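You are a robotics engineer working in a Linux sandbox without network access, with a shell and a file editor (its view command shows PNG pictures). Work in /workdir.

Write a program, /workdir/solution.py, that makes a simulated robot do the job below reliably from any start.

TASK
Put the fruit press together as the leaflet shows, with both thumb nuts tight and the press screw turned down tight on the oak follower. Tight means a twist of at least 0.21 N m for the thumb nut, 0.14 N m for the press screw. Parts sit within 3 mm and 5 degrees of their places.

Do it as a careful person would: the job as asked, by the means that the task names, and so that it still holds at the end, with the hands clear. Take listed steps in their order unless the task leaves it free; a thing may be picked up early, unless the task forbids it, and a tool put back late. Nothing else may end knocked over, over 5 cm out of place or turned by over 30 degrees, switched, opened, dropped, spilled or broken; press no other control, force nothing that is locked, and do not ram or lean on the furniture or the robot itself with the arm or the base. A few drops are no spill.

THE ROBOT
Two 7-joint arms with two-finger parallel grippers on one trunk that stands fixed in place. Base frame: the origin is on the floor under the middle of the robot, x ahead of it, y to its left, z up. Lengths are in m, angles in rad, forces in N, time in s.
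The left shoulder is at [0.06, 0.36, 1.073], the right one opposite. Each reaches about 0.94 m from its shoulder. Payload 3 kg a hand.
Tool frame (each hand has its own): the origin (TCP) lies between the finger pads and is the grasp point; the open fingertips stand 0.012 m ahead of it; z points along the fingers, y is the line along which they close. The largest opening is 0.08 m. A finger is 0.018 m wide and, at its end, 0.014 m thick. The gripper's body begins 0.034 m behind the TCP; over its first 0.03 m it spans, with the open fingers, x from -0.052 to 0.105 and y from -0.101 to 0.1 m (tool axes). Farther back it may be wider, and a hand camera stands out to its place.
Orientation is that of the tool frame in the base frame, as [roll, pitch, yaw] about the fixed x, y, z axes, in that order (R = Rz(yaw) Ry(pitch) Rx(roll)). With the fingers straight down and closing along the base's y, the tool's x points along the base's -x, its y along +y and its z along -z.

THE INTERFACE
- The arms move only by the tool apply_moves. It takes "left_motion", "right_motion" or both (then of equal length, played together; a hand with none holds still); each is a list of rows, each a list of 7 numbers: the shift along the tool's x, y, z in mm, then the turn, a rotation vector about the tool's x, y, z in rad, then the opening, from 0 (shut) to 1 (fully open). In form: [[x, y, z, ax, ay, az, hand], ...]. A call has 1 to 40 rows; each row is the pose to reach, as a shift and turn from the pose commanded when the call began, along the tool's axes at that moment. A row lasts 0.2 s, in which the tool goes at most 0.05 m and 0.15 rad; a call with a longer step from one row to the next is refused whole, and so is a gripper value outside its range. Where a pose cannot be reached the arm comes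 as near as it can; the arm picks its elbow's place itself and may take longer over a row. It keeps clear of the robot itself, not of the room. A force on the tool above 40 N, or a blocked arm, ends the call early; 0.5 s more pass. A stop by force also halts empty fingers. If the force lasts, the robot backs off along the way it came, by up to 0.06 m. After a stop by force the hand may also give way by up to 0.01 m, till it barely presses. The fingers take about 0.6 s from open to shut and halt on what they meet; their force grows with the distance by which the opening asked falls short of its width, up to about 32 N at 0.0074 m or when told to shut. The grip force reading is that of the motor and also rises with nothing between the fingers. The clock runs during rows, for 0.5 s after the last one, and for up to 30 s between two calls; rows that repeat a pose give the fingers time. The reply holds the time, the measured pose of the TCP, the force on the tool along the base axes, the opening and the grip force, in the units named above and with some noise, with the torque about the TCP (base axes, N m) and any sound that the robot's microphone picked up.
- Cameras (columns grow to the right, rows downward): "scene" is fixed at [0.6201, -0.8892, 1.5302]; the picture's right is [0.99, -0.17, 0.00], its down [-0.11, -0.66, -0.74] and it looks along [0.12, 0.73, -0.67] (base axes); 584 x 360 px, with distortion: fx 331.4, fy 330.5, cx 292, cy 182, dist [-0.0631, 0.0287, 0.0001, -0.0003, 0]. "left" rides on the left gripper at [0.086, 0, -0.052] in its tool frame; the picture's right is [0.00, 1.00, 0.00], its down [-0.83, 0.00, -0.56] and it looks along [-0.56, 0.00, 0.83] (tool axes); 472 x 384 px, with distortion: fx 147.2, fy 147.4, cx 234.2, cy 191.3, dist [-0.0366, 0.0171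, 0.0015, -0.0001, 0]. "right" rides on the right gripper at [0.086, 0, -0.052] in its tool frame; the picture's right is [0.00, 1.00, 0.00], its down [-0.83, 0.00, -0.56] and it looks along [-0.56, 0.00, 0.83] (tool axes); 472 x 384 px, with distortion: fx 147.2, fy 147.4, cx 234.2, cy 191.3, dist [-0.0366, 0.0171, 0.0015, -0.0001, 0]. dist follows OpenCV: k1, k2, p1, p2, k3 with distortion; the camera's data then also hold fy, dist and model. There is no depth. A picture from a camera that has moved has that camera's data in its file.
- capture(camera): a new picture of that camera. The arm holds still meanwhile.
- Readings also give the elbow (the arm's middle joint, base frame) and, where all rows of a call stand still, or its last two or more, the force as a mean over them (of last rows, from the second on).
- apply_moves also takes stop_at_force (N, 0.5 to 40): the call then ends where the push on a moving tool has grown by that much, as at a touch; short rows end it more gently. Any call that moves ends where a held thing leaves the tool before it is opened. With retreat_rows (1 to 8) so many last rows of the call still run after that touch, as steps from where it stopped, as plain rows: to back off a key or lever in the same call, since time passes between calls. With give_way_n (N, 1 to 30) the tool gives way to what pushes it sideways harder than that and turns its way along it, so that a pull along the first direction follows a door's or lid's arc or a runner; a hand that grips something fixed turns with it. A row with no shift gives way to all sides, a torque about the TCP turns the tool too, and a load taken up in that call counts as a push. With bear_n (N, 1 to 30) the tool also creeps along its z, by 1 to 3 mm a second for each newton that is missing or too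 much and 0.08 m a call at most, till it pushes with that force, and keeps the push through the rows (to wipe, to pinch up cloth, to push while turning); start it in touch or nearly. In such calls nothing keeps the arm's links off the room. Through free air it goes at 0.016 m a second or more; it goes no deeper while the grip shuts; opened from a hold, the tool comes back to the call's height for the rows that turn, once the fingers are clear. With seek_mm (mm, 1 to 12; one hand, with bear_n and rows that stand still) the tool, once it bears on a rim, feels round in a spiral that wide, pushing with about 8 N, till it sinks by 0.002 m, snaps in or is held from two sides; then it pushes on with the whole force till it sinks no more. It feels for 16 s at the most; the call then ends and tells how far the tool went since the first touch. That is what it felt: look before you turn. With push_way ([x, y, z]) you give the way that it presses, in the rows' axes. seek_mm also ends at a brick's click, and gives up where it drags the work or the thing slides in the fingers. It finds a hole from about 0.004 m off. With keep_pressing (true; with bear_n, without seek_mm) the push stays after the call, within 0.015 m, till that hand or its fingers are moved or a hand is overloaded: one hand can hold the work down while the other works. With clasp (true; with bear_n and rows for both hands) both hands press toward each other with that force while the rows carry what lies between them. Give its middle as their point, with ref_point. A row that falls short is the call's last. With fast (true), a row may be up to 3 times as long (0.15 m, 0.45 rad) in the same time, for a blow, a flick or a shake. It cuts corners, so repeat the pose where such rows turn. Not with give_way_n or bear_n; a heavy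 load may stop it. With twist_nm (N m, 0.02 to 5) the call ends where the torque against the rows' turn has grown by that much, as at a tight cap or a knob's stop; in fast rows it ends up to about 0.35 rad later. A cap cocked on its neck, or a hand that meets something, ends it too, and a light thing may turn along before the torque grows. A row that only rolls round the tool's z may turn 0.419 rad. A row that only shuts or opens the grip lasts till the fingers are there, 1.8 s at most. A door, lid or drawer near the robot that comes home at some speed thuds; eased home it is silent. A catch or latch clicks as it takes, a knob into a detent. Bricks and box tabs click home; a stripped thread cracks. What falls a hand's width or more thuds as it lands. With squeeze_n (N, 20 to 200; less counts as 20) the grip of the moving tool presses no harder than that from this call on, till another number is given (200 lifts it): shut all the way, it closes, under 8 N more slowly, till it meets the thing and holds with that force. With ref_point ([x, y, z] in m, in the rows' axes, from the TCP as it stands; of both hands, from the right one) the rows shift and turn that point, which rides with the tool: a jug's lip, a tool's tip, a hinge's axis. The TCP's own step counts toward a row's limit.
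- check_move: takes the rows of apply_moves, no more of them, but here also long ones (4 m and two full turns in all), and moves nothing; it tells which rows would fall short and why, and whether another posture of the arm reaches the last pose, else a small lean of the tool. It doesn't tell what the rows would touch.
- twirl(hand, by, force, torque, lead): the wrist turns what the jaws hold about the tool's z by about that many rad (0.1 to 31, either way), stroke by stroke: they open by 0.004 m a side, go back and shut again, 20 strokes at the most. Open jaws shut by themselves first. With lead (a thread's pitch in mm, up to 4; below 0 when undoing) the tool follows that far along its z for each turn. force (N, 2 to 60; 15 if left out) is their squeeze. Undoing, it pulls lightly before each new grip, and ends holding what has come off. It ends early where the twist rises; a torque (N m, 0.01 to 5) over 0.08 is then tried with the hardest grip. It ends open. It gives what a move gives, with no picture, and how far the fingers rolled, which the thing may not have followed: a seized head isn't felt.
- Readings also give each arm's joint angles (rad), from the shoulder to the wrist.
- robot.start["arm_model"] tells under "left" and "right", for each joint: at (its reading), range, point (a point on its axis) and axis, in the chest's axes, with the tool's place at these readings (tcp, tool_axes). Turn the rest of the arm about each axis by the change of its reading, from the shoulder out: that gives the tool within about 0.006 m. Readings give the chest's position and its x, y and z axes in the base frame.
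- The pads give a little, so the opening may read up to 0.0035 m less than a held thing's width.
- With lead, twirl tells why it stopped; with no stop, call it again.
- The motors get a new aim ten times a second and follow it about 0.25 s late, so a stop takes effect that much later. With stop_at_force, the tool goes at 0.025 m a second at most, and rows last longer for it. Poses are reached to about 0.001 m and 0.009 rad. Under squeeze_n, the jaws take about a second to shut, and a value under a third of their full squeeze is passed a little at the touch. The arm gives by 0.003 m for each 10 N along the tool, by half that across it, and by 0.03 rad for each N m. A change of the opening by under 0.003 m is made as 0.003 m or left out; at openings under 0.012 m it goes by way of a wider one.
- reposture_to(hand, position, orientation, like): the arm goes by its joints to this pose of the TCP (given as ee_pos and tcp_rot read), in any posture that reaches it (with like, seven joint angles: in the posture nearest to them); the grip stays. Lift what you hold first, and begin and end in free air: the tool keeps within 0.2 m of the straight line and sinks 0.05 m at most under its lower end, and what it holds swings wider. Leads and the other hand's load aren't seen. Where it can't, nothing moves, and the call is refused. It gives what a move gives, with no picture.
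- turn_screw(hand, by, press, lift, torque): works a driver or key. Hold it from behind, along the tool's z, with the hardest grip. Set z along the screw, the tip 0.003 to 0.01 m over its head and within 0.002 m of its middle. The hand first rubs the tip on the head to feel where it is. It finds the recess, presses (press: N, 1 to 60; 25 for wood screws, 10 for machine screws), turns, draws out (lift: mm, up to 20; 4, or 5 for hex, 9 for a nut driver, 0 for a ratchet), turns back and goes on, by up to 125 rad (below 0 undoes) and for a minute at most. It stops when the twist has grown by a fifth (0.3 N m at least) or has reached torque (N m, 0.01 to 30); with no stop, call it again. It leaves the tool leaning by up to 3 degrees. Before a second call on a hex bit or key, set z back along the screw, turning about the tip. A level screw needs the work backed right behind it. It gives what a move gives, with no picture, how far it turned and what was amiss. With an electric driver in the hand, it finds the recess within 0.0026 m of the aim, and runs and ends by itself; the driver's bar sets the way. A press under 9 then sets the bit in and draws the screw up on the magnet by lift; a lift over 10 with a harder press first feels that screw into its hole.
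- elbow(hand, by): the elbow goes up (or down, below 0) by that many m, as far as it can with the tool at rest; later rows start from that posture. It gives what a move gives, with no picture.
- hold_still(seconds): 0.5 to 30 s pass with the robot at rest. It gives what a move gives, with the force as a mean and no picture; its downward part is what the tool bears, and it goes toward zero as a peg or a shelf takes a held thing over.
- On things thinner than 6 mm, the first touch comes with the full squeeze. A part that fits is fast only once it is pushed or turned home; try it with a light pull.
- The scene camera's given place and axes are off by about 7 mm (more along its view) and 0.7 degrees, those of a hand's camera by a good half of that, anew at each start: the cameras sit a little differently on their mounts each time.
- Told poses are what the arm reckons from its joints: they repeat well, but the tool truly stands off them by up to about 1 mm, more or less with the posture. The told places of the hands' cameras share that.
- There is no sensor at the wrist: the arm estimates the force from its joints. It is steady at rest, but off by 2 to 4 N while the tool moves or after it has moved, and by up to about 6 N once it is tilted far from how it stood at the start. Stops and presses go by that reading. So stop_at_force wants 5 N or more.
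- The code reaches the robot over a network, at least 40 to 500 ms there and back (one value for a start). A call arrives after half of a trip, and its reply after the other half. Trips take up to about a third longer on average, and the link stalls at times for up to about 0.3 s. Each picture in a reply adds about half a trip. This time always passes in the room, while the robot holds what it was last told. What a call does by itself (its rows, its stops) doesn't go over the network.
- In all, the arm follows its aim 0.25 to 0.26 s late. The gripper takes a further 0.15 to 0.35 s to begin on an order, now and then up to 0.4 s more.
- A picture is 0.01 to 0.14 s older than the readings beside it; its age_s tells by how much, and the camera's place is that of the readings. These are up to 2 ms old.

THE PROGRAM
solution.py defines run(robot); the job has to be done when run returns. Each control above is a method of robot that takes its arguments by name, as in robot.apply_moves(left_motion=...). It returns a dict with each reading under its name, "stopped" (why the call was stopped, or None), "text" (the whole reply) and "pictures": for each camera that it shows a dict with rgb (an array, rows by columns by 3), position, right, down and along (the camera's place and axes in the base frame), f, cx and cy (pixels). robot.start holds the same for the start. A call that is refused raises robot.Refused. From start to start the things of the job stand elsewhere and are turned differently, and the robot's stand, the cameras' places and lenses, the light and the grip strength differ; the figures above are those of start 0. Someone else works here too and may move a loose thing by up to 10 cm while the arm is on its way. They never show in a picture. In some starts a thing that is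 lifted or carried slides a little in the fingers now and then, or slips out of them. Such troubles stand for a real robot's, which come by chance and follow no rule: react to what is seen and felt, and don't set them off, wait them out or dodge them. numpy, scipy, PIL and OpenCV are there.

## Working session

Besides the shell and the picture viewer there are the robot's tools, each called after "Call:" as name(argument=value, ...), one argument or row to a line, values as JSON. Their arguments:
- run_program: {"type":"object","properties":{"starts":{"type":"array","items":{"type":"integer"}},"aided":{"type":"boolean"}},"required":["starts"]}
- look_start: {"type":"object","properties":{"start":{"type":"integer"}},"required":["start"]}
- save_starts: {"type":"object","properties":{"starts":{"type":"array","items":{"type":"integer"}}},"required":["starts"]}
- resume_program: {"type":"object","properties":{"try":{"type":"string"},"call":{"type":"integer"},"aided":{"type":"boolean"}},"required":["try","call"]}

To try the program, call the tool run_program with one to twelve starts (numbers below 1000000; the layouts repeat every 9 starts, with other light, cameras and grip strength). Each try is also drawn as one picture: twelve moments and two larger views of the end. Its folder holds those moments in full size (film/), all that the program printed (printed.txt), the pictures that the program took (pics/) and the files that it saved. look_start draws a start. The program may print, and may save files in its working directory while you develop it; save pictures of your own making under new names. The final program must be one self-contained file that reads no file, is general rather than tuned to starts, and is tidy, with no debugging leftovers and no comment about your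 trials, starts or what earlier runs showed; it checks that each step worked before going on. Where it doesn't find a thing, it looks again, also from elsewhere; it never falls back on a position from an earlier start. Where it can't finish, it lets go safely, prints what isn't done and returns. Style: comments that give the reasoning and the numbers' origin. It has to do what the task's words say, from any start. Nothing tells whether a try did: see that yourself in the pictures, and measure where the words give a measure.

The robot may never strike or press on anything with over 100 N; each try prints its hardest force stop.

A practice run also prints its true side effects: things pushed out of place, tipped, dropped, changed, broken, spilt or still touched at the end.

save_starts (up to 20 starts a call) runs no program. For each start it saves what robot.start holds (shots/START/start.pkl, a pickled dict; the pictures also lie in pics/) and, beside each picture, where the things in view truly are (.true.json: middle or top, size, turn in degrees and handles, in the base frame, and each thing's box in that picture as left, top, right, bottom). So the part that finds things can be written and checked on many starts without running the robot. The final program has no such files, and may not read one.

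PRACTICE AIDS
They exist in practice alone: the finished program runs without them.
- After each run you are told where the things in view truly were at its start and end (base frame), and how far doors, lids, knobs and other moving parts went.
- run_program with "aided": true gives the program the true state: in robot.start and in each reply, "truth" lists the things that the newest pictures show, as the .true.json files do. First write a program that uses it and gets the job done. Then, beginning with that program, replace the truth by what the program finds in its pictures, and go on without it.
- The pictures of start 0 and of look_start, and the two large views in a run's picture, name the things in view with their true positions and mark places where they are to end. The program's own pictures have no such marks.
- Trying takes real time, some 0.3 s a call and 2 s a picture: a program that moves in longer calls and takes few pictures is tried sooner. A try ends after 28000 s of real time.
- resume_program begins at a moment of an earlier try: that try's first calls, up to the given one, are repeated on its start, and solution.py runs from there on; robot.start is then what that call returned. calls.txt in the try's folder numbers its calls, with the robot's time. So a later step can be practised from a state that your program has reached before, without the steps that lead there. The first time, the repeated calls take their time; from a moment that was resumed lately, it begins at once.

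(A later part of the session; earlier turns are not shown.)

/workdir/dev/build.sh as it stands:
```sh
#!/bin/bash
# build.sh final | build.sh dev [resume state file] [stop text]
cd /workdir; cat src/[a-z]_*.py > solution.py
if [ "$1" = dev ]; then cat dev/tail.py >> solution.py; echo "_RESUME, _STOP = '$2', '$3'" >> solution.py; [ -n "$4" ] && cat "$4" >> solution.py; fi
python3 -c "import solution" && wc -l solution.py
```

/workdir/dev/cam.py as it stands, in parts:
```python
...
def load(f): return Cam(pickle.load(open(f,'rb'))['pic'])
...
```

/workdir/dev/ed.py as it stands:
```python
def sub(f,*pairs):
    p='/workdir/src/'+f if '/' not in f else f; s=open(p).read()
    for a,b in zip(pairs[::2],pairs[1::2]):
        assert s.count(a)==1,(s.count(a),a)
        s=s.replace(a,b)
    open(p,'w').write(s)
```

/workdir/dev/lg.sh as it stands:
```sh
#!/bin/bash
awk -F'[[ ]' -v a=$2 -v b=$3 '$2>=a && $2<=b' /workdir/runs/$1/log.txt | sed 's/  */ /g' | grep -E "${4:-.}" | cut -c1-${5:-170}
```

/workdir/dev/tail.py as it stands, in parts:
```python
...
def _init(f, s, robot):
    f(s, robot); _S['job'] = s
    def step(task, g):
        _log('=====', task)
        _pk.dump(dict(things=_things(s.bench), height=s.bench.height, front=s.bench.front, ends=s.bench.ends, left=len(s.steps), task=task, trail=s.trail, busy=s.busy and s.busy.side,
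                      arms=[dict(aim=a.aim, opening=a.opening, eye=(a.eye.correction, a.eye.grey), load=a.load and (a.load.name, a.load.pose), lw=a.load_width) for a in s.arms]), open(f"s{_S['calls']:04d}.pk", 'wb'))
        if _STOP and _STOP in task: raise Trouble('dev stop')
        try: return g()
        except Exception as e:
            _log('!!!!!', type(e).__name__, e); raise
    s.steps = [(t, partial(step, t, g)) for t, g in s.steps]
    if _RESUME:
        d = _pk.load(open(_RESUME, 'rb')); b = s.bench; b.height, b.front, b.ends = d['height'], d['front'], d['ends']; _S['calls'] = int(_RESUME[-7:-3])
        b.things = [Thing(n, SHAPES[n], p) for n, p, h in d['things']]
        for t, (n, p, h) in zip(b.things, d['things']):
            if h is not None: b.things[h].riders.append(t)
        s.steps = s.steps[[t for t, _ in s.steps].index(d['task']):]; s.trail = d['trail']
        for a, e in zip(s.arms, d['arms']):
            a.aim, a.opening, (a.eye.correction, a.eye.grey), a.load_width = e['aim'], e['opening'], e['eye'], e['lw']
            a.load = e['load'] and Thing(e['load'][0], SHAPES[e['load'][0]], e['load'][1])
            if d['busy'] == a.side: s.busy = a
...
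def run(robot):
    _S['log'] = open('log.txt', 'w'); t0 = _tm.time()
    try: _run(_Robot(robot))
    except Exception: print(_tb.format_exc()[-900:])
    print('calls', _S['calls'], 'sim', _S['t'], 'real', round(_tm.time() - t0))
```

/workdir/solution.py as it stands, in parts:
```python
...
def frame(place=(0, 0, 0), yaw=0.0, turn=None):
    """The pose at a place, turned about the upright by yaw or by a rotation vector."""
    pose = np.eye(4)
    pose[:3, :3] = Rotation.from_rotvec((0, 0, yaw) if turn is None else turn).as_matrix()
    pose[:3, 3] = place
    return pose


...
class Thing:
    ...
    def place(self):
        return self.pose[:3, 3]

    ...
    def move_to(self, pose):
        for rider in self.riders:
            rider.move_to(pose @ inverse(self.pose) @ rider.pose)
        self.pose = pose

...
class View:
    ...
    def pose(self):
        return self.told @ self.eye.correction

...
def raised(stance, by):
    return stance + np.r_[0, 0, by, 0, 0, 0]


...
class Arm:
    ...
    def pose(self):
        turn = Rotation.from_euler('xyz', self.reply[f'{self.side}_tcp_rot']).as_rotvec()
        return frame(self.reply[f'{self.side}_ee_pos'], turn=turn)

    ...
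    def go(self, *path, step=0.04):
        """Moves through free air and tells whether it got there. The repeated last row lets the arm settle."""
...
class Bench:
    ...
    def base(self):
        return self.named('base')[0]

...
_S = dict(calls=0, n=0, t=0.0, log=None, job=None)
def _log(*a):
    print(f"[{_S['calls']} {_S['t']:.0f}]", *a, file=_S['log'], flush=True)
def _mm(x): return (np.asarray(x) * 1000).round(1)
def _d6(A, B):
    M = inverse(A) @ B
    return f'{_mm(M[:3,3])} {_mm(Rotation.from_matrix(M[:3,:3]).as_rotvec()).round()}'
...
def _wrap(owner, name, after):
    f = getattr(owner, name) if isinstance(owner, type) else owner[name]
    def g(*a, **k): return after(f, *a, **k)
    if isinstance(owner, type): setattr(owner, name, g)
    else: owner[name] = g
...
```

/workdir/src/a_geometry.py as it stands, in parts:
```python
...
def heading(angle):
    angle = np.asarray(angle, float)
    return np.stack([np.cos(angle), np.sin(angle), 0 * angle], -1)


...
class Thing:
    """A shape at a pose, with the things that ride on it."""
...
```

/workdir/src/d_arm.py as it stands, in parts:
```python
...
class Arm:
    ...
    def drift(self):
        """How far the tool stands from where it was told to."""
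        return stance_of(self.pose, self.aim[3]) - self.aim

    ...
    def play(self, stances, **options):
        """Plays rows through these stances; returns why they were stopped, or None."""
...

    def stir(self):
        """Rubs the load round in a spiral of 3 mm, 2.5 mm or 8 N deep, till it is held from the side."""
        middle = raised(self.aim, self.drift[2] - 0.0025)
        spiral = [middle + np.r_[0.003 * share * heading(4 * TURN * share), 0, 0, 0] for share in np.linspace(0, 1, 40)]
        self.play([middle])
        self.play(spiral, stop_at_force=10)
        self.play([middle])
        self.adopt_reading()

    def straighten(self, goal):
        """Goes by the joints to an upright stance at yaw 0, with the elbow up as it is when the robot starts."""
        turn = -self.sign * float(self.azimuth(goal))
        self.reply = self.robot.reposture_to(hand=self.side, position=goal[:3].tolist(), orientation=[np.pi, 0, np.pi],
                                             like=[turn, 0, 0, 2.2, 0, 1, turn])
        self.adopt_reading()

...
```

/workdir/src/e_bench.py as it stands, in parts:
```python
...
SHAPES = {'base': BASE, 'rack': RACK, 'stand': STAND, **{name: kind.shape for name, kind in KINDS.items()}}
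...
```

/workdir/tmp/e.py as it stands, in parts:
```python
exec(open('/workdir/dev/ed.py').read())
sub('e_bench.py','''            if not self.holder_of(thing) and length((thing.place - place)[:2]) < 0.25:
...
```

View /workdir/tmp/a.png

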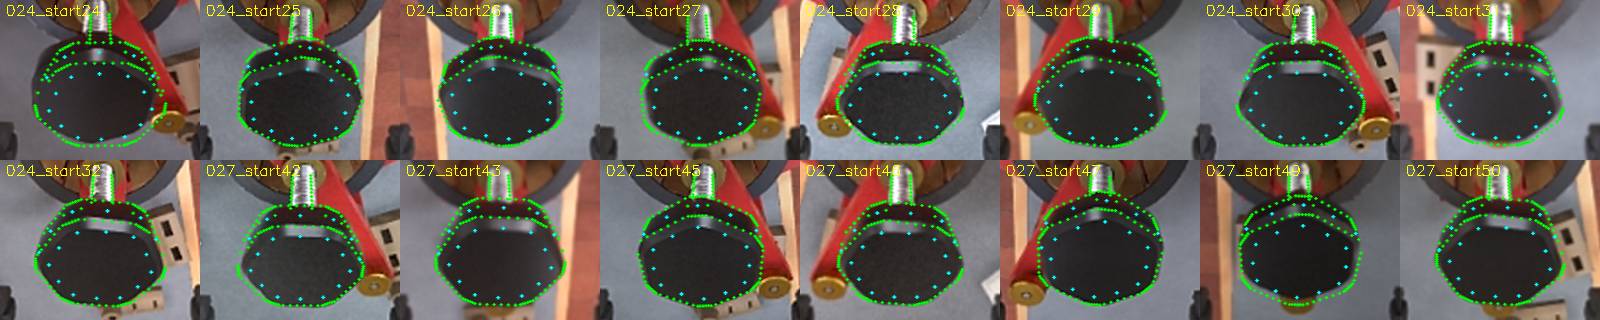

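```bash
cd /workdir && cat > dev/x4.py <<'E'
# lowers the crossbar again and again, with errors put into the base's pose
def _cb4(f,s,*a):
    f(s,*a)
    if _S.get('err') is not None:
        _S['good']=s.bench.base.pose; e=_S['err']; s.bench.base.move_to(s.bench.base.pose@frame((e[0],e[1],0),e[2])); _S['err']=None
_wrap(Job,'check_base',_cb4)
def _stir4(f,s):
    _S['stirs']=_S.get('stirs',0)+1; f(s); _log('stirred',_d6(_S['good']@_S['seat'],s.pose@s.load.pose))
_wrap(Arm,'stir',_stir4)
def _lower4(f,job,arm,seat):
    if arm.load.name!='crossbar': return f(job,arm,seat)
    rng=np.random.default_rng(int(1e6*job.bench.base.place[1])%9999); out=[]
    for k in range(9):
        e=_S['err']=rng.uniform(-1,1,3)*(0.0015,0.0015,0.004)*(k>0); _S['stirs']=0; _log('ERR',_mm(e))
        try: h=f(job,arm,seat)
        except Mishap: print(*out); raise
        job.bench.base.move_to(_S['good']); out.append(f"{_S['stirs']//2}:{h*1000:.0f}")
        if k<8: arm.go(raised(arm.aim,0.05-h),step=0.005)
    print(*out); return h
_wrap(Job,'lower',_lower4)
def _init4(f,s,robot):
    f(s,robot); s.steps=[x for x in s.steps if any(k in x[0] for k in ('find the','sleeve','crossbar'))]
_wrap(Job,'__init__',_init4)
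E
dev/build.sh dev "" "" dev/x4.py; python -c "import ast;ast.parse(open('solution.py').read())"
```

```text
2081 solution.py
```

Call:
run_program(
  starts=[24,25,26,32,37,39,43,48],
)

```text
start 24: the program ran to its end; ended at 625 s after 250 calls; force stops 0; side effects: none; picture: runs/028_start24/film.png
truly, at the start (base frame, m): press base middle [0.773, -0.078, 0.843], turned -95.0 degrees; pierced drain disc middle [0.908, 0.356, 0.748], turned -85.0 degrees; basket stave middle [0.664, 0.262, 0.8], turned -102.0 degrees; basket stave middle [0.651, 0.202, 0.8], turned -102.0 degrees; basket stave middle [0.715, 0.251, 0.8], turned -102.0 degrees; basket stave middle [0.702, 0.191, 0.8], turned -102.0 degrees; basket stave middle [0.766, 0.24, 0.8], turned -102.0 degrees; basket stave middle [0.753, 0.18, 0.8], turned -102.0 degrees; basket stave middle [0.661, -0.289, 0.8], turned -90.0 degrees; basket stave middle [0.66, -0.351, 0.8], turned -90.0 degrees; basket stave middle [0.713, -0.289, 0.8], turned -90.0 degrees; basket stave middle [0.712, -0.351, 0.8], turned -90.0 degrees; basket stave middle [0.765, -0.289, 0.8], turned -90.0 degrees; black hoop middle [0.904, 0.18, 0.75], turned -92.0 degrees; oak follower middle [0.869, -0.316, 0.799], turned -88.0 degrees; red crossbar middle [0.856, -0.448, 0.753], turned -1.0 degrees
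truly, at the end (base frame, m): press base middle [0.673, -0.065, 0.843], turned -93.0 degrees; pierced drain disc middle [0.908, 0.356, 0.748], turned -85.0 degrees; basket stave middle [0.664, 0.262, 0.8], turned -102.0 degrees; basket stave middle [0.651, 0.202, 0.8], turned -102.0 degrees; basket stave middle [0.715, 0.251, 0.8], turned -102.0 degrees; basket stave middle [0.702, 0.191, 0.8], turned -102.0 degrees; basket stave middle [0.766, 0.24, 0.8], turned -102.0 degrees; basket stave middle [0.753, 0.18, 0.8], turned -102.0 degrees; basket stave middle [0.661, -0.289, 0.8], turned -90.0 degrees; basket stave middle [0.66, -0.351, 0.8], turned -90.0 degrees; basket stave middle [0.713, -0.289, 0.8], turned -90.0 degrees; basket stave middle [0.712, -0.351, 0.8], turned -90.0 degrees; basket stave middle [0.765, -0.289, 0.8], turned -90.0 degrees; black hoop middle [0.904, 0.18, 0.75], turned -92.0 degrees; oak follower middle [0.869, -0.316, 0.799], turned -88.0 degrees; red crossbar middle [0.688, -0.066, 0.925], turned -93.0 degrees
1:1 1:9 7:0 1:0 1:0 1:0 1:1 1:0 1:0
calls 250 sim 625.2 real 1283

start 25: the program ran to its end; ended at 555 s after 224 calls; force stops 0; side effects: none; picture: runs/028_start25/film.png
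truly, at the start (base frame, m): press base middle [0.74, -0.011, 0.843], turned -92.0 degrees; pierced drain disc middle [0.892, 0.417, 0.748], turned -84.0 degrees; basket stave middle [0.632, 0.252, 0.8], turned -76.0 degrees; basket stave middle [0.647, 0.191, 0.8], turned -76.0 degrees; basket stave middle [0.683, 0.264, 0.8], turned -76.0 degrees; basket stave middle [0.697, 0.204, 0.8], turned -76.0 degrees; basket stave middle [0.733, 0.276, 0.8], turned -76.0 degrees; basket stave middle [0.748, 0.216, 0.8], turned -76.0 degrees; basket stave middle [0.621, -0.216, 0.8], turned -91.0 degrees; basket stave middle [0.62, -0.278, 0.8], turned -91.0 degrees; basket stave middle [0.673, -0.217, 0.8], turned -91.0 degrees; basket stave middle [0.672, -0.279, 0.8], turned -91.0 degrees; basket stave middle [0.725, -0.218, 0.8], turned -91.0 degrees; black hoop middle [0.922, 0.246, 0.75], turned -82.0 degrees; oak follower middle [0.828, -0.247, 0.799], turned -84.0 degrees; red crossbar middle [0.783, -0.412, 0.753], turned 3.0 degrees
truly, at the end (base frame, m): press base middle [0.66, -0.017, 0.843], turned -95.0 degrees; pierced drain disc middle [0.892, 0.417, 0.748], turned -84.0 degrees; basket stave middle [0.632, 0.252, 0.8], turned -76.0 degrees; basket stave middle [0.647, 0.191, 0.8], turned -76.0 degrees; basket stave middle [0.683, 0.264, 0.8], turned -76.0 degrees; basket stave middle [0.697, 0.204, 0.8], turned -76.0 degrees; basket stave middle [0.733, 0.276, 0.8], turned -76.0 degrees; basket stave middle [0.748, 0.216, 0.8], turned -76.0 degrees; basket stave middle [0.621, -0.216, 0.8], turned -91.0 degrees; basket stave middle [0.62, -0.278, 0.8], turned -91.0 degrees; basket stave middle [0.673, -0.217, 0.8], turned -91.0 degrees; basket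 stave middle [0.672, -0.279, 0.8], turned -91.0 degrees; basket stave middle [0.725, -0.218, 0.8], turned -91.0 degrees; black hoop middle [0.922, 0.246, 0.75], turned -82.0 degrees; oak follower middle [0.828, -0.247, 0.799], turned -84.0 degrees; red crossbar middle [0.673, -0.018, 0.925], turned 85.0 degrees
1:-0 1:7 2:0 2:2 1:-1 1:-1 2:8 1:-0 1:4
calls 224 sim 554.5 real 1093

start 26: the program ran to its end; ended at 1282 s after 575 calls; force stops 0; side effects: none; picture: runs/028_start26/film.png
truly, at the start (base frame, m): press base middle [0.807, 0.118, 0.843], turned -78.0 degrees; pierced drain disc middle [0.854, 0.593, 0.748], turned -104.0 degrees; basket stave middle [0.587, 0.35, 0.8], turned -75.0 degrees; basket stave middle [0.603, 0.29, 0.8], turned -75.0 degrees; basket stave middle [0.637, 0.363, 0.8], turned -75.0 degrees; basket stave middle [0.653, 0.303, 0.8], turned -75.0 degrees; basket stave middle [0.688, 0.376, 0.8], turned -75.0 degrees; basket stave middle [0.703, 0.316, 0.8], turned -75.0 degrees; basket stave middle [0.711, -0.115, 0.8], turned -101.0 degrees; basket stave middle [0.698, -0.176, 0.8], turned -101.0 degrees; basket stave middle [0.762, -0.125, 0.8], turned -101.0 degrees; basket stave middle [0.749, -0.186, 0.8], turned -101.0 degrees; basket stave middle [0.813, -0.136, 0.8], turned -101.0 degrees; black hoop middle [0.848, 0.404, 0.75], turned -84.0 degrees; oak follower middle [0.92, -0.119, 0.799], turned -83.0 degrees; red crossbar middle [0.819, -0.279, 0.753], turned 9.0 degrees
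truly, at the end (base frame, m): press base middle [0.666, 0.103, 0.843], turned -75.0 degrees; pierced drain disc middle [0.854, 0.593, 0.748], turned -104.0 degrees; basket stave middle [0.587, 0.35, 0.8], turned -75.0 degrees; basket stave middle [0.603, 0.29, 0.8], turned -75.0 degrees; basket stave middle [0.637, 0.363, 0.8], turned -75.0 degrees; basket stave middle [0.653, 0.303, 0.8], turned -75.0 degrees; basket stave middle [0.688, 0.376, 0.8], turned -75.0 degrees; basket stave middle [0.703, 0.316, 0.8], turned -75.0 degrees; basket stave middle [0.711, -0.115, 0.8], turned -101.0 degrees; basket stave middle [0.698, -0.176, 0.8], turned -101.0 degrees; basket stave middle [0.762, -0.125, 0.8], turned -101.0 degrees; basket stave middle [0.749, -0.186, 0.8], turned -101.0 degrees; basket stave middle [0.813, -0.136, 0.8], turned -101.0 degrees; black hoop middle [0.848, 0.404, 0.75], turned -84.0 degrees; oak follower middle [0.92, -0.119, 0.799], turned -83.0 degrees; red crossbar middle [0.68, 0.107, 0.925], turned 105.0 degrees
1:2 1:4 5:2 5:5 1:6 1:1 2:1 2:1
put in crossbar 1 of 1: the crossbar slipped out of the fingers
034, in step
    _pk.dump(dict(things=_things(s.bench), height=s.bench.height, front=s.bench.front, ends=s.bench.ends, left=len(s.steps), task=task, trail=s.trail, busy=s.busy and s.busy.side,
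    ~~~~~~~~^^^^^^^^^^^^^^^^^^^^^^^^^^^^^^^^^^^^^^^^^^^^^^^^^^^^^^^^^^^^^^^^^^^^^^^^^^^^^^^^^^^^^^^^^^^^^^^^^^^^^^^^^^^^^^^^^^^^^^^^^^^^^^^^^^^^^^^^^^^^^^^^^^^^^^^^^^^^^^^^^^^^^^^
                  arms=[dict(aim=a.aim, opening=a.opening, eye=(a.eye.correction, a.eye.grey), load=a.load and (a.load.name, a.load.pose), lw=a.load_width) for a in s.arms]), open(f"s{_S['calls']:04d}.pk", 'wb'))
                  ^^^^^^^^^^^^^^^^^^^^^^^^^^^^^^^^^^^^^^^^^^^^^^^^^^^^^^^^^^^^^^^^^^^^^^^^^^^^^^^^^^^^^^^^^^^^^^^^^^^^^^^^^^^^^^^^^^^^^^^^^^^^^^^^^^^^^^^^^^^^^^^^^^^^^^^^^^^^^^^^^^^^^^^^^^^^^^^^^^^^^^^^^^^^^^^^^^
_pickle.PicklingError: Can't pickle <class '<run_path>.Thing'>: import of module '<run_path>' failed

calls 575 sim 1282.3 real 2829

start 32: the program ran to its end; ended at 496 s after 205 calls; force stops 0; side effects: none; picture: runs/028_start32/film.png
truly, at the start (base frame, m): press base middle [0.779, -0.075, 0.843], turned -103.0 degrees; pierced drain disc middle [0.908, 0.369, 0.748], turned -105.0 degrees; basket stave middle [0.633, 0.207, 0.8], turned -83.0 degrees; basket stave middle [0.64, 0.146, 0.8], turned -83.0 degrees; basket stave middle [0.684, 0.213, 0.8], turned -83.0 degrees; basket stave middle [0.692, 0.152, 0.8], turned -83.0 degrees; basket stave middle [0.736, 0.219, 0.8], turned -83.0 degrees; basket stave middle [0.743, 0.158, 0.8], turned -83.0 degrees; basket stave middle [0.635, -0.312, 0.8], turned -96.0 degrees; basket stave middle [0.628, -0.374, 0.8], turned -96.0 degrees; basket stave middle [0.686, -0.318, 0.8], turned -96.0 degrees; basket stave middle [0.679, -0.38, 0.8], turned -96.0 degrees; basket stave middle [0.738, -0.324, 0.8], turned -96.0 degrees; black hoop middle [0.883, 0.201, 0.75], turned -88.0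 degrees; oak follower middle [0.913, -0.334, 0.799], turned -92.0 degrees; red crossbar middle [0.798, -0.454, 0.753], turned -3.0 degrees
truly, at the end (base frame, m): press base middle [0.668, -0.066, 0.843], turned -106.0 degrees; pierced drain disc middle [0.908, 0.369, 0.748], turned -105.0 degrees; basket stave middle [0.633, 0.207, 0.8], turned -83.0 degrees; basket stave middle [0.64, 0.146, 0.8], turned -83.0 degrees; basket stave middle [0.684, 0.213, 0.8], turned -83.0 degrees; basket stave middle [0.692, 0.152, 0.8], turned -83.0 degrees; basket stave middle [0.736, 0.219, 0.8], turned -83.0 degrees; basket stave middle [0.743, 0.158, 0.8], turned -83.0 degrees; basket stave middle [0.635, -0.312, 0.8], turned -96.0 degrees; basket stave middle [0.628, -0.374, 0.8], turned -96.0 degrees; basket stave middle [0.686, -0.318, 0.8], turned -96.0 degrees; basket stave middle [0.679, -0.38, 0.8], turned -96.0 degrees; basket stave middle [0.738, -0.324, 0.8], turned -96.0 degrees; black hoop middle [0.883, 0.201, 0.75], turned -88.0 degrees; oak follower middle [0.913, -0.334, 0.799], turned -92.0 degrees; red crossbar middle [0.682, -0.069, 0.925], turned 74.0 degrees
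1:0 1:7 2:9 1:1 1:1 1:1 1:1 1:5 2:1
calls 205 sim 495.7 real 1034

start 37: the program ran to its end; ended at 188 s after 70 calls; force stops 0; side effects: none; picture: runs/028_start37/film.png
truly, at the start (base frame, m): press base middle [0.758, 0.123, 0.843], turned -84.0 degrees; pierced drain disc middle [0.754, 0.598, 0.748], turned -82.0 degrees; basket stave middle [0.567, 0.366, 0.8], turned -59.0 degrees; basket stave middle [0.6, 0.313, 0.8], turned -59.0 degrees; basket stave middle [0.612, 0.393, 0.8], turned -59.0 degrees; basket stave middle [0.644, 0.34, 0.8], turned -59.0 degrees; basket stave middle [0.656, 0.42, 0.8], turned -59.0 degrees; basket stave middle [0.689, 0.367, 0.8], turned -59.0 degrees; basket stave middle [0.696, -0.117, 0.8], turned -74.0 degrees; basket stave middle [0.713, -0.176, 0.8], turned -74.0 degrees; basket stave middle [0.746, -0.102, 0.8], turned -74.0 degrees; basket stave middle [0.763, -0.162, 0.8], turned -74.0 degrees; basket stave middle [0.796, -0.088, 0.8], turned -74.0 degrees; black hoop middle [0.832, 0.402, 0.75], turned -82.0 degrees; oak follower middle [0.912, -0.121, 0.799], turned -79.0 degrees; red crossbar middle [0.882, -0.241, 0.753], turned 5.0 degrees
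truly, at the end (base frame, m): press base middle [0.649, 0.108, 0.843], turned -85.0 degrees; pierced drain disc middle [0.754, 0.598, 0.748], turned -82.0 degrees; basket stave middle [0.567, 0.366, 0.8], turned -59.0 degrees; basket stave middle [0.6, 0.313, 0.8], turned -59.0 degrees; basket stave middle [0.612, 0.393, 0.8], turned -59.0 degrees; basket stave middle [0.644, 0.34, 0.8], turned -59.0 degrees; basket stave middle [0.656, 0.42, 0.8], turned -59.0 degrees; basket stave middle [0.689, 0.367, 0.8], turned -59.0 degrees; basket stave middle [0.696, -0.117, 0.8], turned -74.0 degrees; basket stave middle [0.713, -0.176, 0.8], turned -74.0 degrees; basket stave middle [0.746, -0.102, 0.8], turned -74.0 degrees; basket stave middle [0.763, -0.162, 0.8], turned -74.0 degrees; basket stave middle [0.796, -0.088, 0.8], turned -74.0 degrees; black hoop middle [0.832, 0.402, 0.75], turned -82.0 degrees; oak follower middle [0.912, -0.121, 0.799], turned -79.0 degrees; red crossbar middle [0.751, -0.448, 0.753], turned 111.0 degrees
034, in step
    _pk.dump(dict(things=_things(s.bench), height=s.bench.height, front=s.bench.front, ends=s.bench.ends, left=len(s.steps), task=task, trail=s.trail, busy=s.busy and s.busy.side,
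    ~~~~~~~~^^^^^^^^^^^^^^^^^^^^^^^^^^^^^^^^^^^^^^^^^^^^^^^^^^^^^^^^^^^^^^^^^^^^^^^^^^^^^^^^^^^^^^^^^^^^^^^^^^^^^^^^^^^^^^^^^^^^^^^^^^^^^^^^^^^^^^^^^^^^^^^^^^^^^^^^^^^^^^^^^^^^^^^
                  arms=[dict(aim=a.aim, opening=a.opening, eye=(a.eye.correction, a.eye.grey), load=a.load and (a.load.name, a.load.pose), lw=a.load_width) for a in s.arms]), open(f"s{_S['calls']:04d}.pk", 'wb'))
                  ^^^^^^^^^^^^^^^^^^^^^^^^^^^^^^^^^^^^^^^^^^^^^^^^^^^^^^^^^^^^^^^^^^^^^^^^^^^^^^^^^^^^^^^^^^^^^^^^^^^^^^^^^^^^^^^^^^^^^^^^^^^^^^^^^^^^^^^^^^^^^^^^^^^^^^^^^^^^^^^^^^^^^^^^^^^^^^^^^^^^^^^^^^^^^^^^^^
_pickle.PicklingError: Can't pickle <class '<run_path>.Thing'>: import of module '<run_path>' failed

calls 70 sim 188.3 real 272

start 39: the program ran to its end; ended at 550 s after 220 calls; force stops 0; side effects: none; picture: runs/028_start39/film.png
truly, at the start (base frame, m): press base middle [0.814, -0.129, 0.843], turned -95.0 degrees; pierced drain disc middle [0.942, 0.291, 0.748], turned -99.0 degrees; basket stave middle [0.664, 0.158, 0.8], turned -97.0 degrees; basket stave middle [0.656, 0.096, 0.8], turned -97.0 degrees; basket stave middle [0.715, 0.152, 0.8], turned -97.0 degrees; basket stave middle [0.708, 0.09, 0.8], turned -97.0 degrees; basket stave middle [0.767, 0.146, 0.8], turned -97.0 degrees; basket stave middle [0.76, 0.085, 0.8], turned -97.0 degrees; basket stave middle [0.62, -0.374, 0.8], turned -100.0 degrees; basket stave middle [0.609, -0.435, 0.8], turned -100.0 degrees; basket stave middle [0.671, -0.383, 0.8], turned -100.0 degrees; basket stave middle [0.66, -0.444, 0.8], turned -100.0 degrees; basket stave middle [0.723, -0.392, 0.8], turned -100.0 degrees; black hoop middle [0.897, 0.11, 0.75], turned -97.0 degrees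; oak follower middle [0.867, -0.418, 0.799], turned -96.0 degrees; red crossbar middle [0.698, -0.532, 0.753], turned -7.0 degrees
truly, at the end (base frame, m): press base middle [0.654, -0.107, 0.843], turned -93.0 degrees; pierced drain disc middle [0.942, 0.291, 0.748], turned -99.0 degrees; basket stave middle [0.664, 0.158, 0.8], turned -97.0 degrees; basket stave middle [0.656, 0.096, 0.8], turned -97.0 degrees; basket stave middle [0.715, 0.152, 0.8], turned -97.0 degrees; basket stave middle [0.708, 0.09, 0.8], turned -97.0 degrees; basket stave middle [0.767, 0.146, 0.8], turned -97.0 degrees; basket stave middle [0.76, 0.085, 0.8], turned -97.0 degrees; basket stave middle [0.62, -0.374, 0.8], turned -100.0 degrees; basket stave middle [0.609, -0.435, 0.8], turned -100.0 degrees; basket stave middle [0.671, -0.383, 0.8], turned -100.0 degrees; basket stave middle [0.66, -0.444, 0.8], turned -100.0 degrees; basket stave middle [0.723, -0.392, 0.8], turned -100.0 degrees; black hoop middle [0.897, 0.11, 0.75], turned -97.0 degrees; oak follower middle [0.867, -0.418, 0.799], turned -96.0 degrees; red crossbar middle [0.669, -0.107, 0.925], turned 87.0 degrees
1:-0 2:0 2:1 1:0 1:4 1:4 1:9 1:1 2:1
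calls 220 sim 550.3 real 1152

start 43: the program ran to its end; ended at 544 s after 216 calls; force stops 0; side effects: none; picture: runs/028_start43/film.png
truly, at the start (base frame, m): press base middle [0.74, -0.011, 0.843], turned -92.0 degrees; pierced drain disc middle [0.892, 0.417, 0.748], turned -84.0 degrees; basket stave middle [0.632, 0.252, 0.8], turned -76.0 degrees; basket stave middle [0.647, 0.191, 0.8], turned -76.0 degrees; basket stave middle [0.683, 0.264, 0.8], turned -76.0 degrees; basket stave middle [0.697, 0.204, 0.8], turned -76.0 degrees; basket stave middle [0.733, 0.276, 0.8], turned -76.0 degrees; basket stave middle [0.748, 0.216, 0.8], turned -76.0 degrees; basket stave middle [0.621, -0.216, 0.8], turned -91.0 degrees; basket stave middle [0.62, -0.278, 0.8], turned -91.0 degrees; basket stave middle [0.673, -0.217, 0.8], turned -91.0 degrees; basket stave middle [0.672, -0.279, 0.8], turned -91.0 degrees; basket stave middle [0.725, -0.218, 0.8], turned -91.0 degrees; black hoop middle [0.922, 0.246, 0.75], turned -82.0 degrees; oak follower middle [0.828, -0.247, 0.799], turned -84.0 degrees; red crossbar middle [0.783, -0.412, 0.753], turned 3.0 degrees
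truly, at the end (base frame, m): press base middle [0.661, -0.017, 0.843], turned -94.0 degrees; pierced drain disc middle [0.892, 0.417, 0.748], turned -84.0 degrees; basket stave middle [0.632, 0.252, 0.8], turned -76.0 degrees; basket stave middle [0.647, 0.191, 0.8], turned -76.0 degrees; basket stave middle [0.683, 0.264, 0.8], turned -76.0 degrees; basket stave middle [0.697, 0.204, 0.8], turned -76.0 degrees; basket stave middle [0.733, 0.276, 0.8], turned -76.0 degrees; basket stave middle [0.748, 0.216, 0.8], turned -76.0 degrees; basket stave middle [0.621, -0.216, 0.8], turned -91.0 degrees; basket stave middle [0.62, -0.278, 0.8], turned -91.0 degrees; basket stave middle [0.673, -0.217, 0.8], turned -91.0 degrees; basket stave middle [0.672, -0.279, 0.8], turned -91.0 degrees; basket stave middle [0.725, -0.218, 0.8], turned -91.0 degrees; black hoop middle [0.922, 0.246, 0.75], turned -82.0 degrees; oak follower middle [0.828, -0.247, 0.799], turned -84.0 degrees; red crossbar middle [0.675, -0.017, 0.925], turned 86.0 degrees
1:-1 1:-0 1:0 1:-0 4:1 1:4 1:2 1:-0 1:-0
calls 216 sim 543.5 real 1080

start 48: the program ran to its end; ended at 519 s after 196 calls; force stops 0; side effects: none; picture: runs/028_start48/film.png
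truly, at the start (base frame, m): press base middle [0.814, -0.129, 0.843], turned -95.0 degrees; pierced drain disc middle [0.942, 0.291, 0.748], turned -99.0 degrees; basket stave middle [0.664, 0.158, 0.8], turned -97.0 degrees; basket stave middle [0.656, 0.096, 0.8], turned -97.0 degrees; basket stave middle [0.715, 0.152, 0.8], turned -97.0 degrees; basket stave middle [0.708, 0.09, 0.8], turned -97.0 degrees; basket stave middle [0.767, 0.146, 0.8], turned -97.0 degrees; basket stave middle [0.76, 0.085, 0.8], turned -97.0 degrees; basket stave middle [0.62, -0.374, 0.8], turned -100.0 degrees; basket stave middle [0.609, -0.435, 0.8], turned -100.0 degrees; basket stave middle [0.671, -0.383, 0.8], turned -100.0 degrees; basket stave middle [0.66, -0.444, 0.8], turned -100.0 degrees; basket stave middle [0.723, -0.392, 0.8], turned -100.0 degrees; black hoop middle [0.897, 0.11, 0.75], turned -97.0 degrees; oak follower middle [0.867, -0.418, 0.799], turned -96.0 degrees; red crossbar middle [0.698, -0.532, 0.753], turned -7.0 degrees
truly, at the end (base frame, m): press base middle [0.644, -0.105, 0.843], turned -93.0 degrees; pierced drain disc middle [0.942, 0.291, 0.748], turned -99.0 degrees; basket stave middle [0.664, 0.158, 0.8], turned -97.0 degrees; basket stave middle [0.656, 0.096, 0.8], turned -97.0 degrees; basket stave middle [0.715, 0.152, 0.8], turned -97.0 degrees; basket stave middle [0.708, 0.09, 0.8], turned -97.0 degrees; basket stave middle [0.767, 0.146, 0.8], turned -97.0 degrees; basket stave middle [0.76, 0.085, 0.8], turned -97.0 degrees; basket stave middle [0.62, -0.374, 0.8], turned -100.0 degrees; basket stave middle [0.609, -0.435, 0.8], turned -100.0 degrees; basket stave middle [0.671, -0.383, 0.8], turned -100.0 degrees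; basket stave middle [0.66, -0.444, 0.8], turned -100.0 degrees; basket stave middle [0.723, -0.392, 0.8], turned -100.0 degrees; black hoop middle [0.897, 0.11, 0.75], turned -97.0 degrees; oak follower middle [0.867, -0.418, 0.799], turned -96.0 degrees; red crossbar middle [0.658, -0.107, 0.925], turned 87.0 degrees
1:-0 1:1 1:4 2:1 1:1 1:6 1:-1 1:-1 1:-1
calls 196 sim 518.9 real 996
```

```bash
cd /workdir && python - <<'E'
s=open('dev/tail.py').read()
s=s.replace("trail=s.trail, busy","trail=[(t.name, t.pose) for t in s.trail], busy").replace("s.trail = d['trail']","s.trail = [Thing(n, SHAPES[n], p) for n, p in d['trail']]").replace("_tb.format_exc()[-900:]","_tb.format_exc().replace('^','').replace('~','')[-700:]")
open('dev/tail.py','w').write(s)
E
for s in 24 26 43; do echo == $s; awk '/ERR/{f=1} f' runs/028_start$s/log.txt | grep -E "ERR|stirred|felt|inhand|\] base" | sed 's/  */ /g; s/\[ /[/g; s/crossbar//; s/[][]//g' | awk '/ERR/{printf "\n%s ERR %s %s %s:", $1,$4,$5,$6; n=0} n<14&&/inhand/{printf " in(%s %s %s|%s %s)",$4,$5,$6,$8,$10} n<14&&/base/{printf " b(%s %s %s)",$4,$5,$9} n<14&&/stirred/{printf " S(%s %s %s|%s)",$4,$5,$6,$9;n++} n<14&&/felt/{printf " %s%d",substr($4,1,1),$7;n++}' | awk 'length>150' | cut -c1-420; echo; done
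```

```text
== 24
90 ERR -0. 0.6 1.4: in(0.9 0. -0.|2. 0.56) b(0.1 -0.2 0.) F34 S(0.8 0.4 31.8|-1.) F14 S(0.9 0.7 14.4|4.) T14 b(-0.1 -0.2 1.) F34 S(0.7 0.3 31.5|-0.) F14 S(0.7 0.8 14.5|6.) T14 F34 S(1.1 1.4 30.8|5.) T16 S(1. 1.3 14.6|5.)

== 26
91 ERR 1. 1.3 -3.6: in(0.1 0.1 0.1|3. 0.51) b(0.1 -0.1 -0.) F34 S(1.2 -0.4 32.5|-4.) T30 S(1.2 -0.4 28.9|-4.) T28 b(-1. -0.6 0.) F34 S(-0.6 -0.3 31.5|-4.) T17 S(-0.7 -0.3 15.1|-4.) T14 F34 S(0.3 -0.5 31.4|-4.) T19 S(0.7 -0.5 16.4|-4.)
149 ERR -0.9 0.8 -0.5: in(0.1 0.1 0.|-3. 0.5) b(-0. 0.1 -0.) F33 S(1.1 1.6 30.8|-3.) T17 S(0.8 1.5 14.6|-3.) T14 b(1. -0.8 0.) F33 S(0.2 -0.4 31.1|-3.) T28 S(0.5 -0.4 25.8|-1.) T14 F34 S(-0.6 -1.1 32.|1.) T24 S(0.9 -0.3 21.6|-3.)
233 ERR 1.4 1.3 -1.: in(-0.3 -0.1 -0.4|-2. 0.5) b(0. -0. -0.) F35 S(0.3 -0.6 29.8|-3.) F15 S(0.1 -0.5 15.|-3.) T15 b(-1. -0.6 0.) F33 S(-1.8 -0.8 30.6|-3.) F15 S(-0.9 -0.5 11.8|-3.) T0
258 ERR -1.5 -1.1 1.6: in(0.1 -0.3 -0.1|-3. 0.55) b(0.1 -0. 0.) F33 S(-1.7 1.2 31.6|-1.) T22 S(-1.7 0.8 20.6|-1.) T17 b(1.1 0.2 -0.) F34 S(-2. -1.1 31.1|-1.) F15 S(-1.7 -0.1 12.8|-0.) T1
283 ERR -1.4 0.5 -0.5: in(-0.1 0.1 -0.2|-2. 0.54) b(-0. -0.1 -0.) F34 S(-1.9 1.3 31.9|-2.) T15 S(-1.9 1.3 15.|-2.) T15 b(-2.7 0. 0.) F35 S(-0.7 3.1 33.2|10.) T31 S(-0.9 3.1 28.9|12.) T27 F35 S(-0.6 2.3 34.1|5.) T31 S(0.1 1.2 28.5|-4.)

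== 43
115 ERR 1. -0.3 -0.9: in(0. 0. -0.1|-2. 0.47) b(0.1 0.2 -0.) F33 S(-1.5 -0.7 31.|-2.) T17 S(-0. -0.8 14.9|-0.) T14 b(-0.9 -0. -0.) F33 S(-1.1 -0.7 30.1|-0.) T15 S(-1.5 -0.8 14.3|-0.) T14 F33 S(-1.4 -0.9 29.6|-0.) T16 S(-0.5 -0.7 14.5|-0.)
```

```bash
cd /workdir && dev/lg.sh 028_start24 92 116 "apply" 105; echo; dev/lg.sh 028_start26 92 116 "apply" 105
```

```text
[93 238] apply r 2 [0.6877, -0.0619, 0.968] [0.9, 0.3, -2.6] 0.034 42.5 J [ 0.5 0.62 -0.01]
[94 240] apply r 5 F [0.6875, -0.0624, 0.9626] [0.7, 0.2, -0.8] 0.0339 42.9 J [ 0.5 0.63 -0.01]
[95 241] apply r 1 [0.6875, -0.0624, 0.9626] [0.6, 0.2, 1.6] 0.0339 42.8 J [ 0.5 0.63 -0.01]
[96 250] apply r 40 F [0.689, -0.064, 0.9599] [-6.4, -3.6, -4.7] 0.0339 42.9 J [ 0.49 0.64 -0. ]
[97 250] apply r 1 [0.688, -0.064, 0.9598] [1.0, -2.5, -5.5] 0.0339 43.2 J [ 0.49 0.63 -0. ]
[98 253] apply r 8 F [0.688, -0.0641, 0.9428] [-1.8, -3.0, -3.1] 0.0339 43.1 J [ 0.49 0.65 -0. ]
[99 254] apply r 1 [0.688, -0.0641, 0.9425] [-1.5, -3.4, -2.3] 0.0339 43.3 J [ 0.49 0.65 -0. ]
[100 261] apply r 40 F [0.6888, -0.0641, 0.9424] [-1.0, -0.2, -3.4] 0.0339 42.9 stopped in row 33 (right 
[101 262] apply r 1 [0.6883, -0.0641, 0.9424] [-0.5, -1.0, -3.7] 0.0339 43.4 J [ 0.49 0.65 -0. ]
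[102 263] apply r 10 F [0.6877, -0.064, 0.9425] [-0.4, -0.2, -3.4] 0.0339 42.8 stopped in row 4 (right ha
[103 264] apply r 2 [0.6884, -0.0639, 0.9673] [-0.5, 0.0, -5.2] 0.0339 43.4 J [0.49 0.62 0. ]
[105 266] apply r 2 [0.6878, -0.0629, 0.9669] [-0.7, -0.3, -5.6] 0.0339 42.8 J [0.49 0.62 0. ]
[106 267] apply r 4 F [0.6873, -0.063, 0.9622] [-1.1, -0.2, -5.2] 0.0339 43.3 J [0.49 0.63 0. ]
[107 268] apply r 1 [0.6873, -0.063, 0.9622] [-1.9, -0.7, 0.7] 0.0339 43.0 J [0.49 0.63 0. ]
[108 277] apply r 40 F [0.6891, -0.064, 0.9591] [-6.5, -3.6, -4.5] 0.0339 42.7 J [0.48 0.64 0. ]
[109 278] apply r 1 [0.6879, -0.0639, 0.9595] [0.8, -2.2, -5.7] 0.0339 42.5 J [0.49 0.63 0. ]
[110 280] apply r 8 F [0.688, -0.064, 0.9424] [-1.1, -2.7, -2.9] 0.0339 42.9 J [0.48 0.65 0. ]
[111 281] apply r 1 [0.6879, -0.0639, 0.9423] [-2.9, -4.3, -0.2] 0.0339 42.8 J [0.48 0.65 0. ]
[112 288] apply r 40 F [0.6889, -0.0642, 0.9424] [-1.1, 0.1, -2.6] 0.0339 43.1 stopped in row 33 (right h
[113 289] apply r 1 [0.6884, -0.0639, 0.9425] [-0.7, -0.7, -3.4] 0.0339 42.7 J [0.48 0.65 0.01]
[114 291] apply r 10 F [0.6883, -0.0639, 0.9425] [-1.0, 0.3, -3.2] 0.0339 42.8 stopped in row 4 (right ha
[115 292] apply r 2 [0.6884, -0.0644, 0.9677] [-0.8, -0.1, -6.2] 0.0339 43.1 J [0.48 0.62 0.01]
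[116 293] apply r 2 [0.6883, -0.0627, 0.9668] [-0.8, -0.2, -6.1] 0.0339 42.8 J [0.48 0.63 0.01]

[92 227] apply r 4 [0.6801, 0.1072, 0.9779] [-0.9, 0.0, -1.8] 0.034 32.1 J [0.47 0.92 0.33]
[94 228] apply r 2 [0.6812, 0.109, 0.9663] [-0.1, -0.1, -3.9] 0.034 31.7 J [0.47 0.92 0.33]
[95 230] apply r 5 F [0.6816, 0.1085, 0.9606] [0.2, -0.4, 0.5] 0.034 32.3 J [0.46 0.92 0.33]
[96 230] apply r 1 [0.6812, 0.1089, 0.9606] [-0.8, 0.1, 1.8] 0.034 32.2 J [0.46 0.92 0.33]
[97 236] apply r 40 F [0.6804, 0.1084, 0.9586] [-5.0, -4.5, -2.2] 0.034 32.5 stopped in row 23 (right han
[98 236] apply r 1 [0.6805, 0.1084, 0.9586] [-7.2, -7.1, -1.3] 0.034 31.9 J [0.47 0.93 0.33]
[99 238] apply r 9 F [0.6804, 0.1085, 0.9566] [-3.7, -3.0, -4.7] 0.034 31.9 stopped in row 5 (right hand)
[100 239] apply r 1 [0.6807, 0.1084, 0.9559] [-7.6, -7.0, -0.8] 0.034 31.7 J [0.47 0.93 0.33]
[101 243] apply r 40 F [0.6804, 0.1084, 0.955] [-6.5, -2.8, -2.5] 0.034 32.1 stopped in row 21 (right han
[102 244] apply r 1 [0.6805, 0.1084, 0.955] [-8.2, -2.7, -2.7] 0.034 32.2 J [0.47 0.93 0.33]
[103 245] apply r 15 F [0.6805, 0.1084, 0.9546] [-5.4, -3.2, -5.2] 0.034 32.1 stopped in row 2 (right han
[104 246] apply r 2 [0.6827, 0.108, 0.9655] [-1.3, 0.0, -3.4] 0.034 32.2 J [0.47 0.93 0.33]
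[106 247] apply r 2 [0.6806, 0.1084, 0.9659] [-0.3, -0.5, -3.6] 0.034 31.9 J [0.47 0.92 0.33]
[107 249] apply r 5 F [0.6809, 0.1086, 0.9602] [-2.2, -0.5, 0.4] 0.034 31.6 J [0.47 0.92 0.33]
[108 250] apply r 1 [0.6804, 0.1085, 0.9597] [-2.5, -0.6, 1.9] 0.034 31.7 J [0.47 0.92 0.33]
[109 257] apply r 40 F [0.6809, 0.1067, 0.9576] [-7.1, -3.2, -2.5] 0.034 32.3 stopped in row 31 (right ha
[110 258] apply r 1 [0.6809, 0.1067, 0.9576] [-6.4, -2.8, -4.1] 0.034 32.0 J [0.47 0.93 0.33]
[111 259] apply r 8 F [0.6809, 0.1071, 0.944] [-4.1, -0.6, -2.3] 0.034 32.5 stopped in row 6 (right hand)
[112 260] apply r 1 [0.6807, 0.1073, 0.9421] [-6.8, -0.9, -0.7] 0.034 32.2 J [0.46 0.94 0.32]
[113 265] apply r 40 F [0.6809, 0.1066, 0.9412] [-7.8, -3.0, -1.9] 0.034 32.2 stopped in row 22 (right ha
[114 266] apply r 1 [0.6809, 0.1066, 0.9412] [-10.8, -6.1, -1.2] 0.034 31.8 J [0.46 0.94 0.32]
[115 267] apply r 10 F [0.6806, 0.1073, 0.9406] [-7.1, -2.2, -1.6] 0.034 31.8 stopped in row 3 (right han
[116 268] apply r 2 [0.6835, 0.1082, 0.9654] [-0.4, -0.2, -3.0] 0.034 31.7 J [0.47 0.93 0.32]
```

```bash
cd /workdir && cat > tmp/e1.py <<'E'
exec(open('/workdir/dev/ed.py').read())
s=open('/workdir/src/d_arm.py').read()
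a=s.index("    def stir(self):"); b=s.index("    def straighten(self")
s=s[:a]+'''    def stir(self):
        """Rubs the load to and fro, 3 mm or 10 N deep, till it has slipped off a ledge and is held from the side.

        The strokes turn and grow to 3.5 mm either way; friction swallows the first 1 mm of each.
        """
        middle = raised(self.aim, self.drift[2] - 0.003)
        ends = np.linspace(0.001, 0.0035, 30)[:, None] * heading(2.75 * np.arange(30))
        self.play([middle])
        if not self.play([middle + np.r_[end, 0, 0, 0] for end in ends.repeat(2, 0)] + [middle], stop_at_force=12):
            self.play([self.aim + self.drift])

'''+s[b:]
open('/workdir/src/d_arm.py','w').write(s)
E
python tmp/e1.py; sed -i "s/        if k<8: arm.go/        if _S['calls']>230: break\n        if k<8: arm.go/" dev/x4.py; sed -i "s/^def _init4/TRIES=TRIES[:6]\ndef _init4/" dev/x4.py; dev/build.sh dev "" "" dev/x4.py; dev/lg.sh 028_start37 55 70 "take|!!!|heard|inhand" 170
```

```text
2085 solution.py
[55 150] inhand sleeve [ 0.1 -0.3 -0. ] [-1. -0. -0.] 0.17
[58 160] take crossbar right [ 0.88 -0.242 0.756 0.085 0.299 0.026] tilt 0 width 0.034
[66 180] inhand crossbar [ 0.5 -0.1 0.4] [-0. -1. 0.] 0.7
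```

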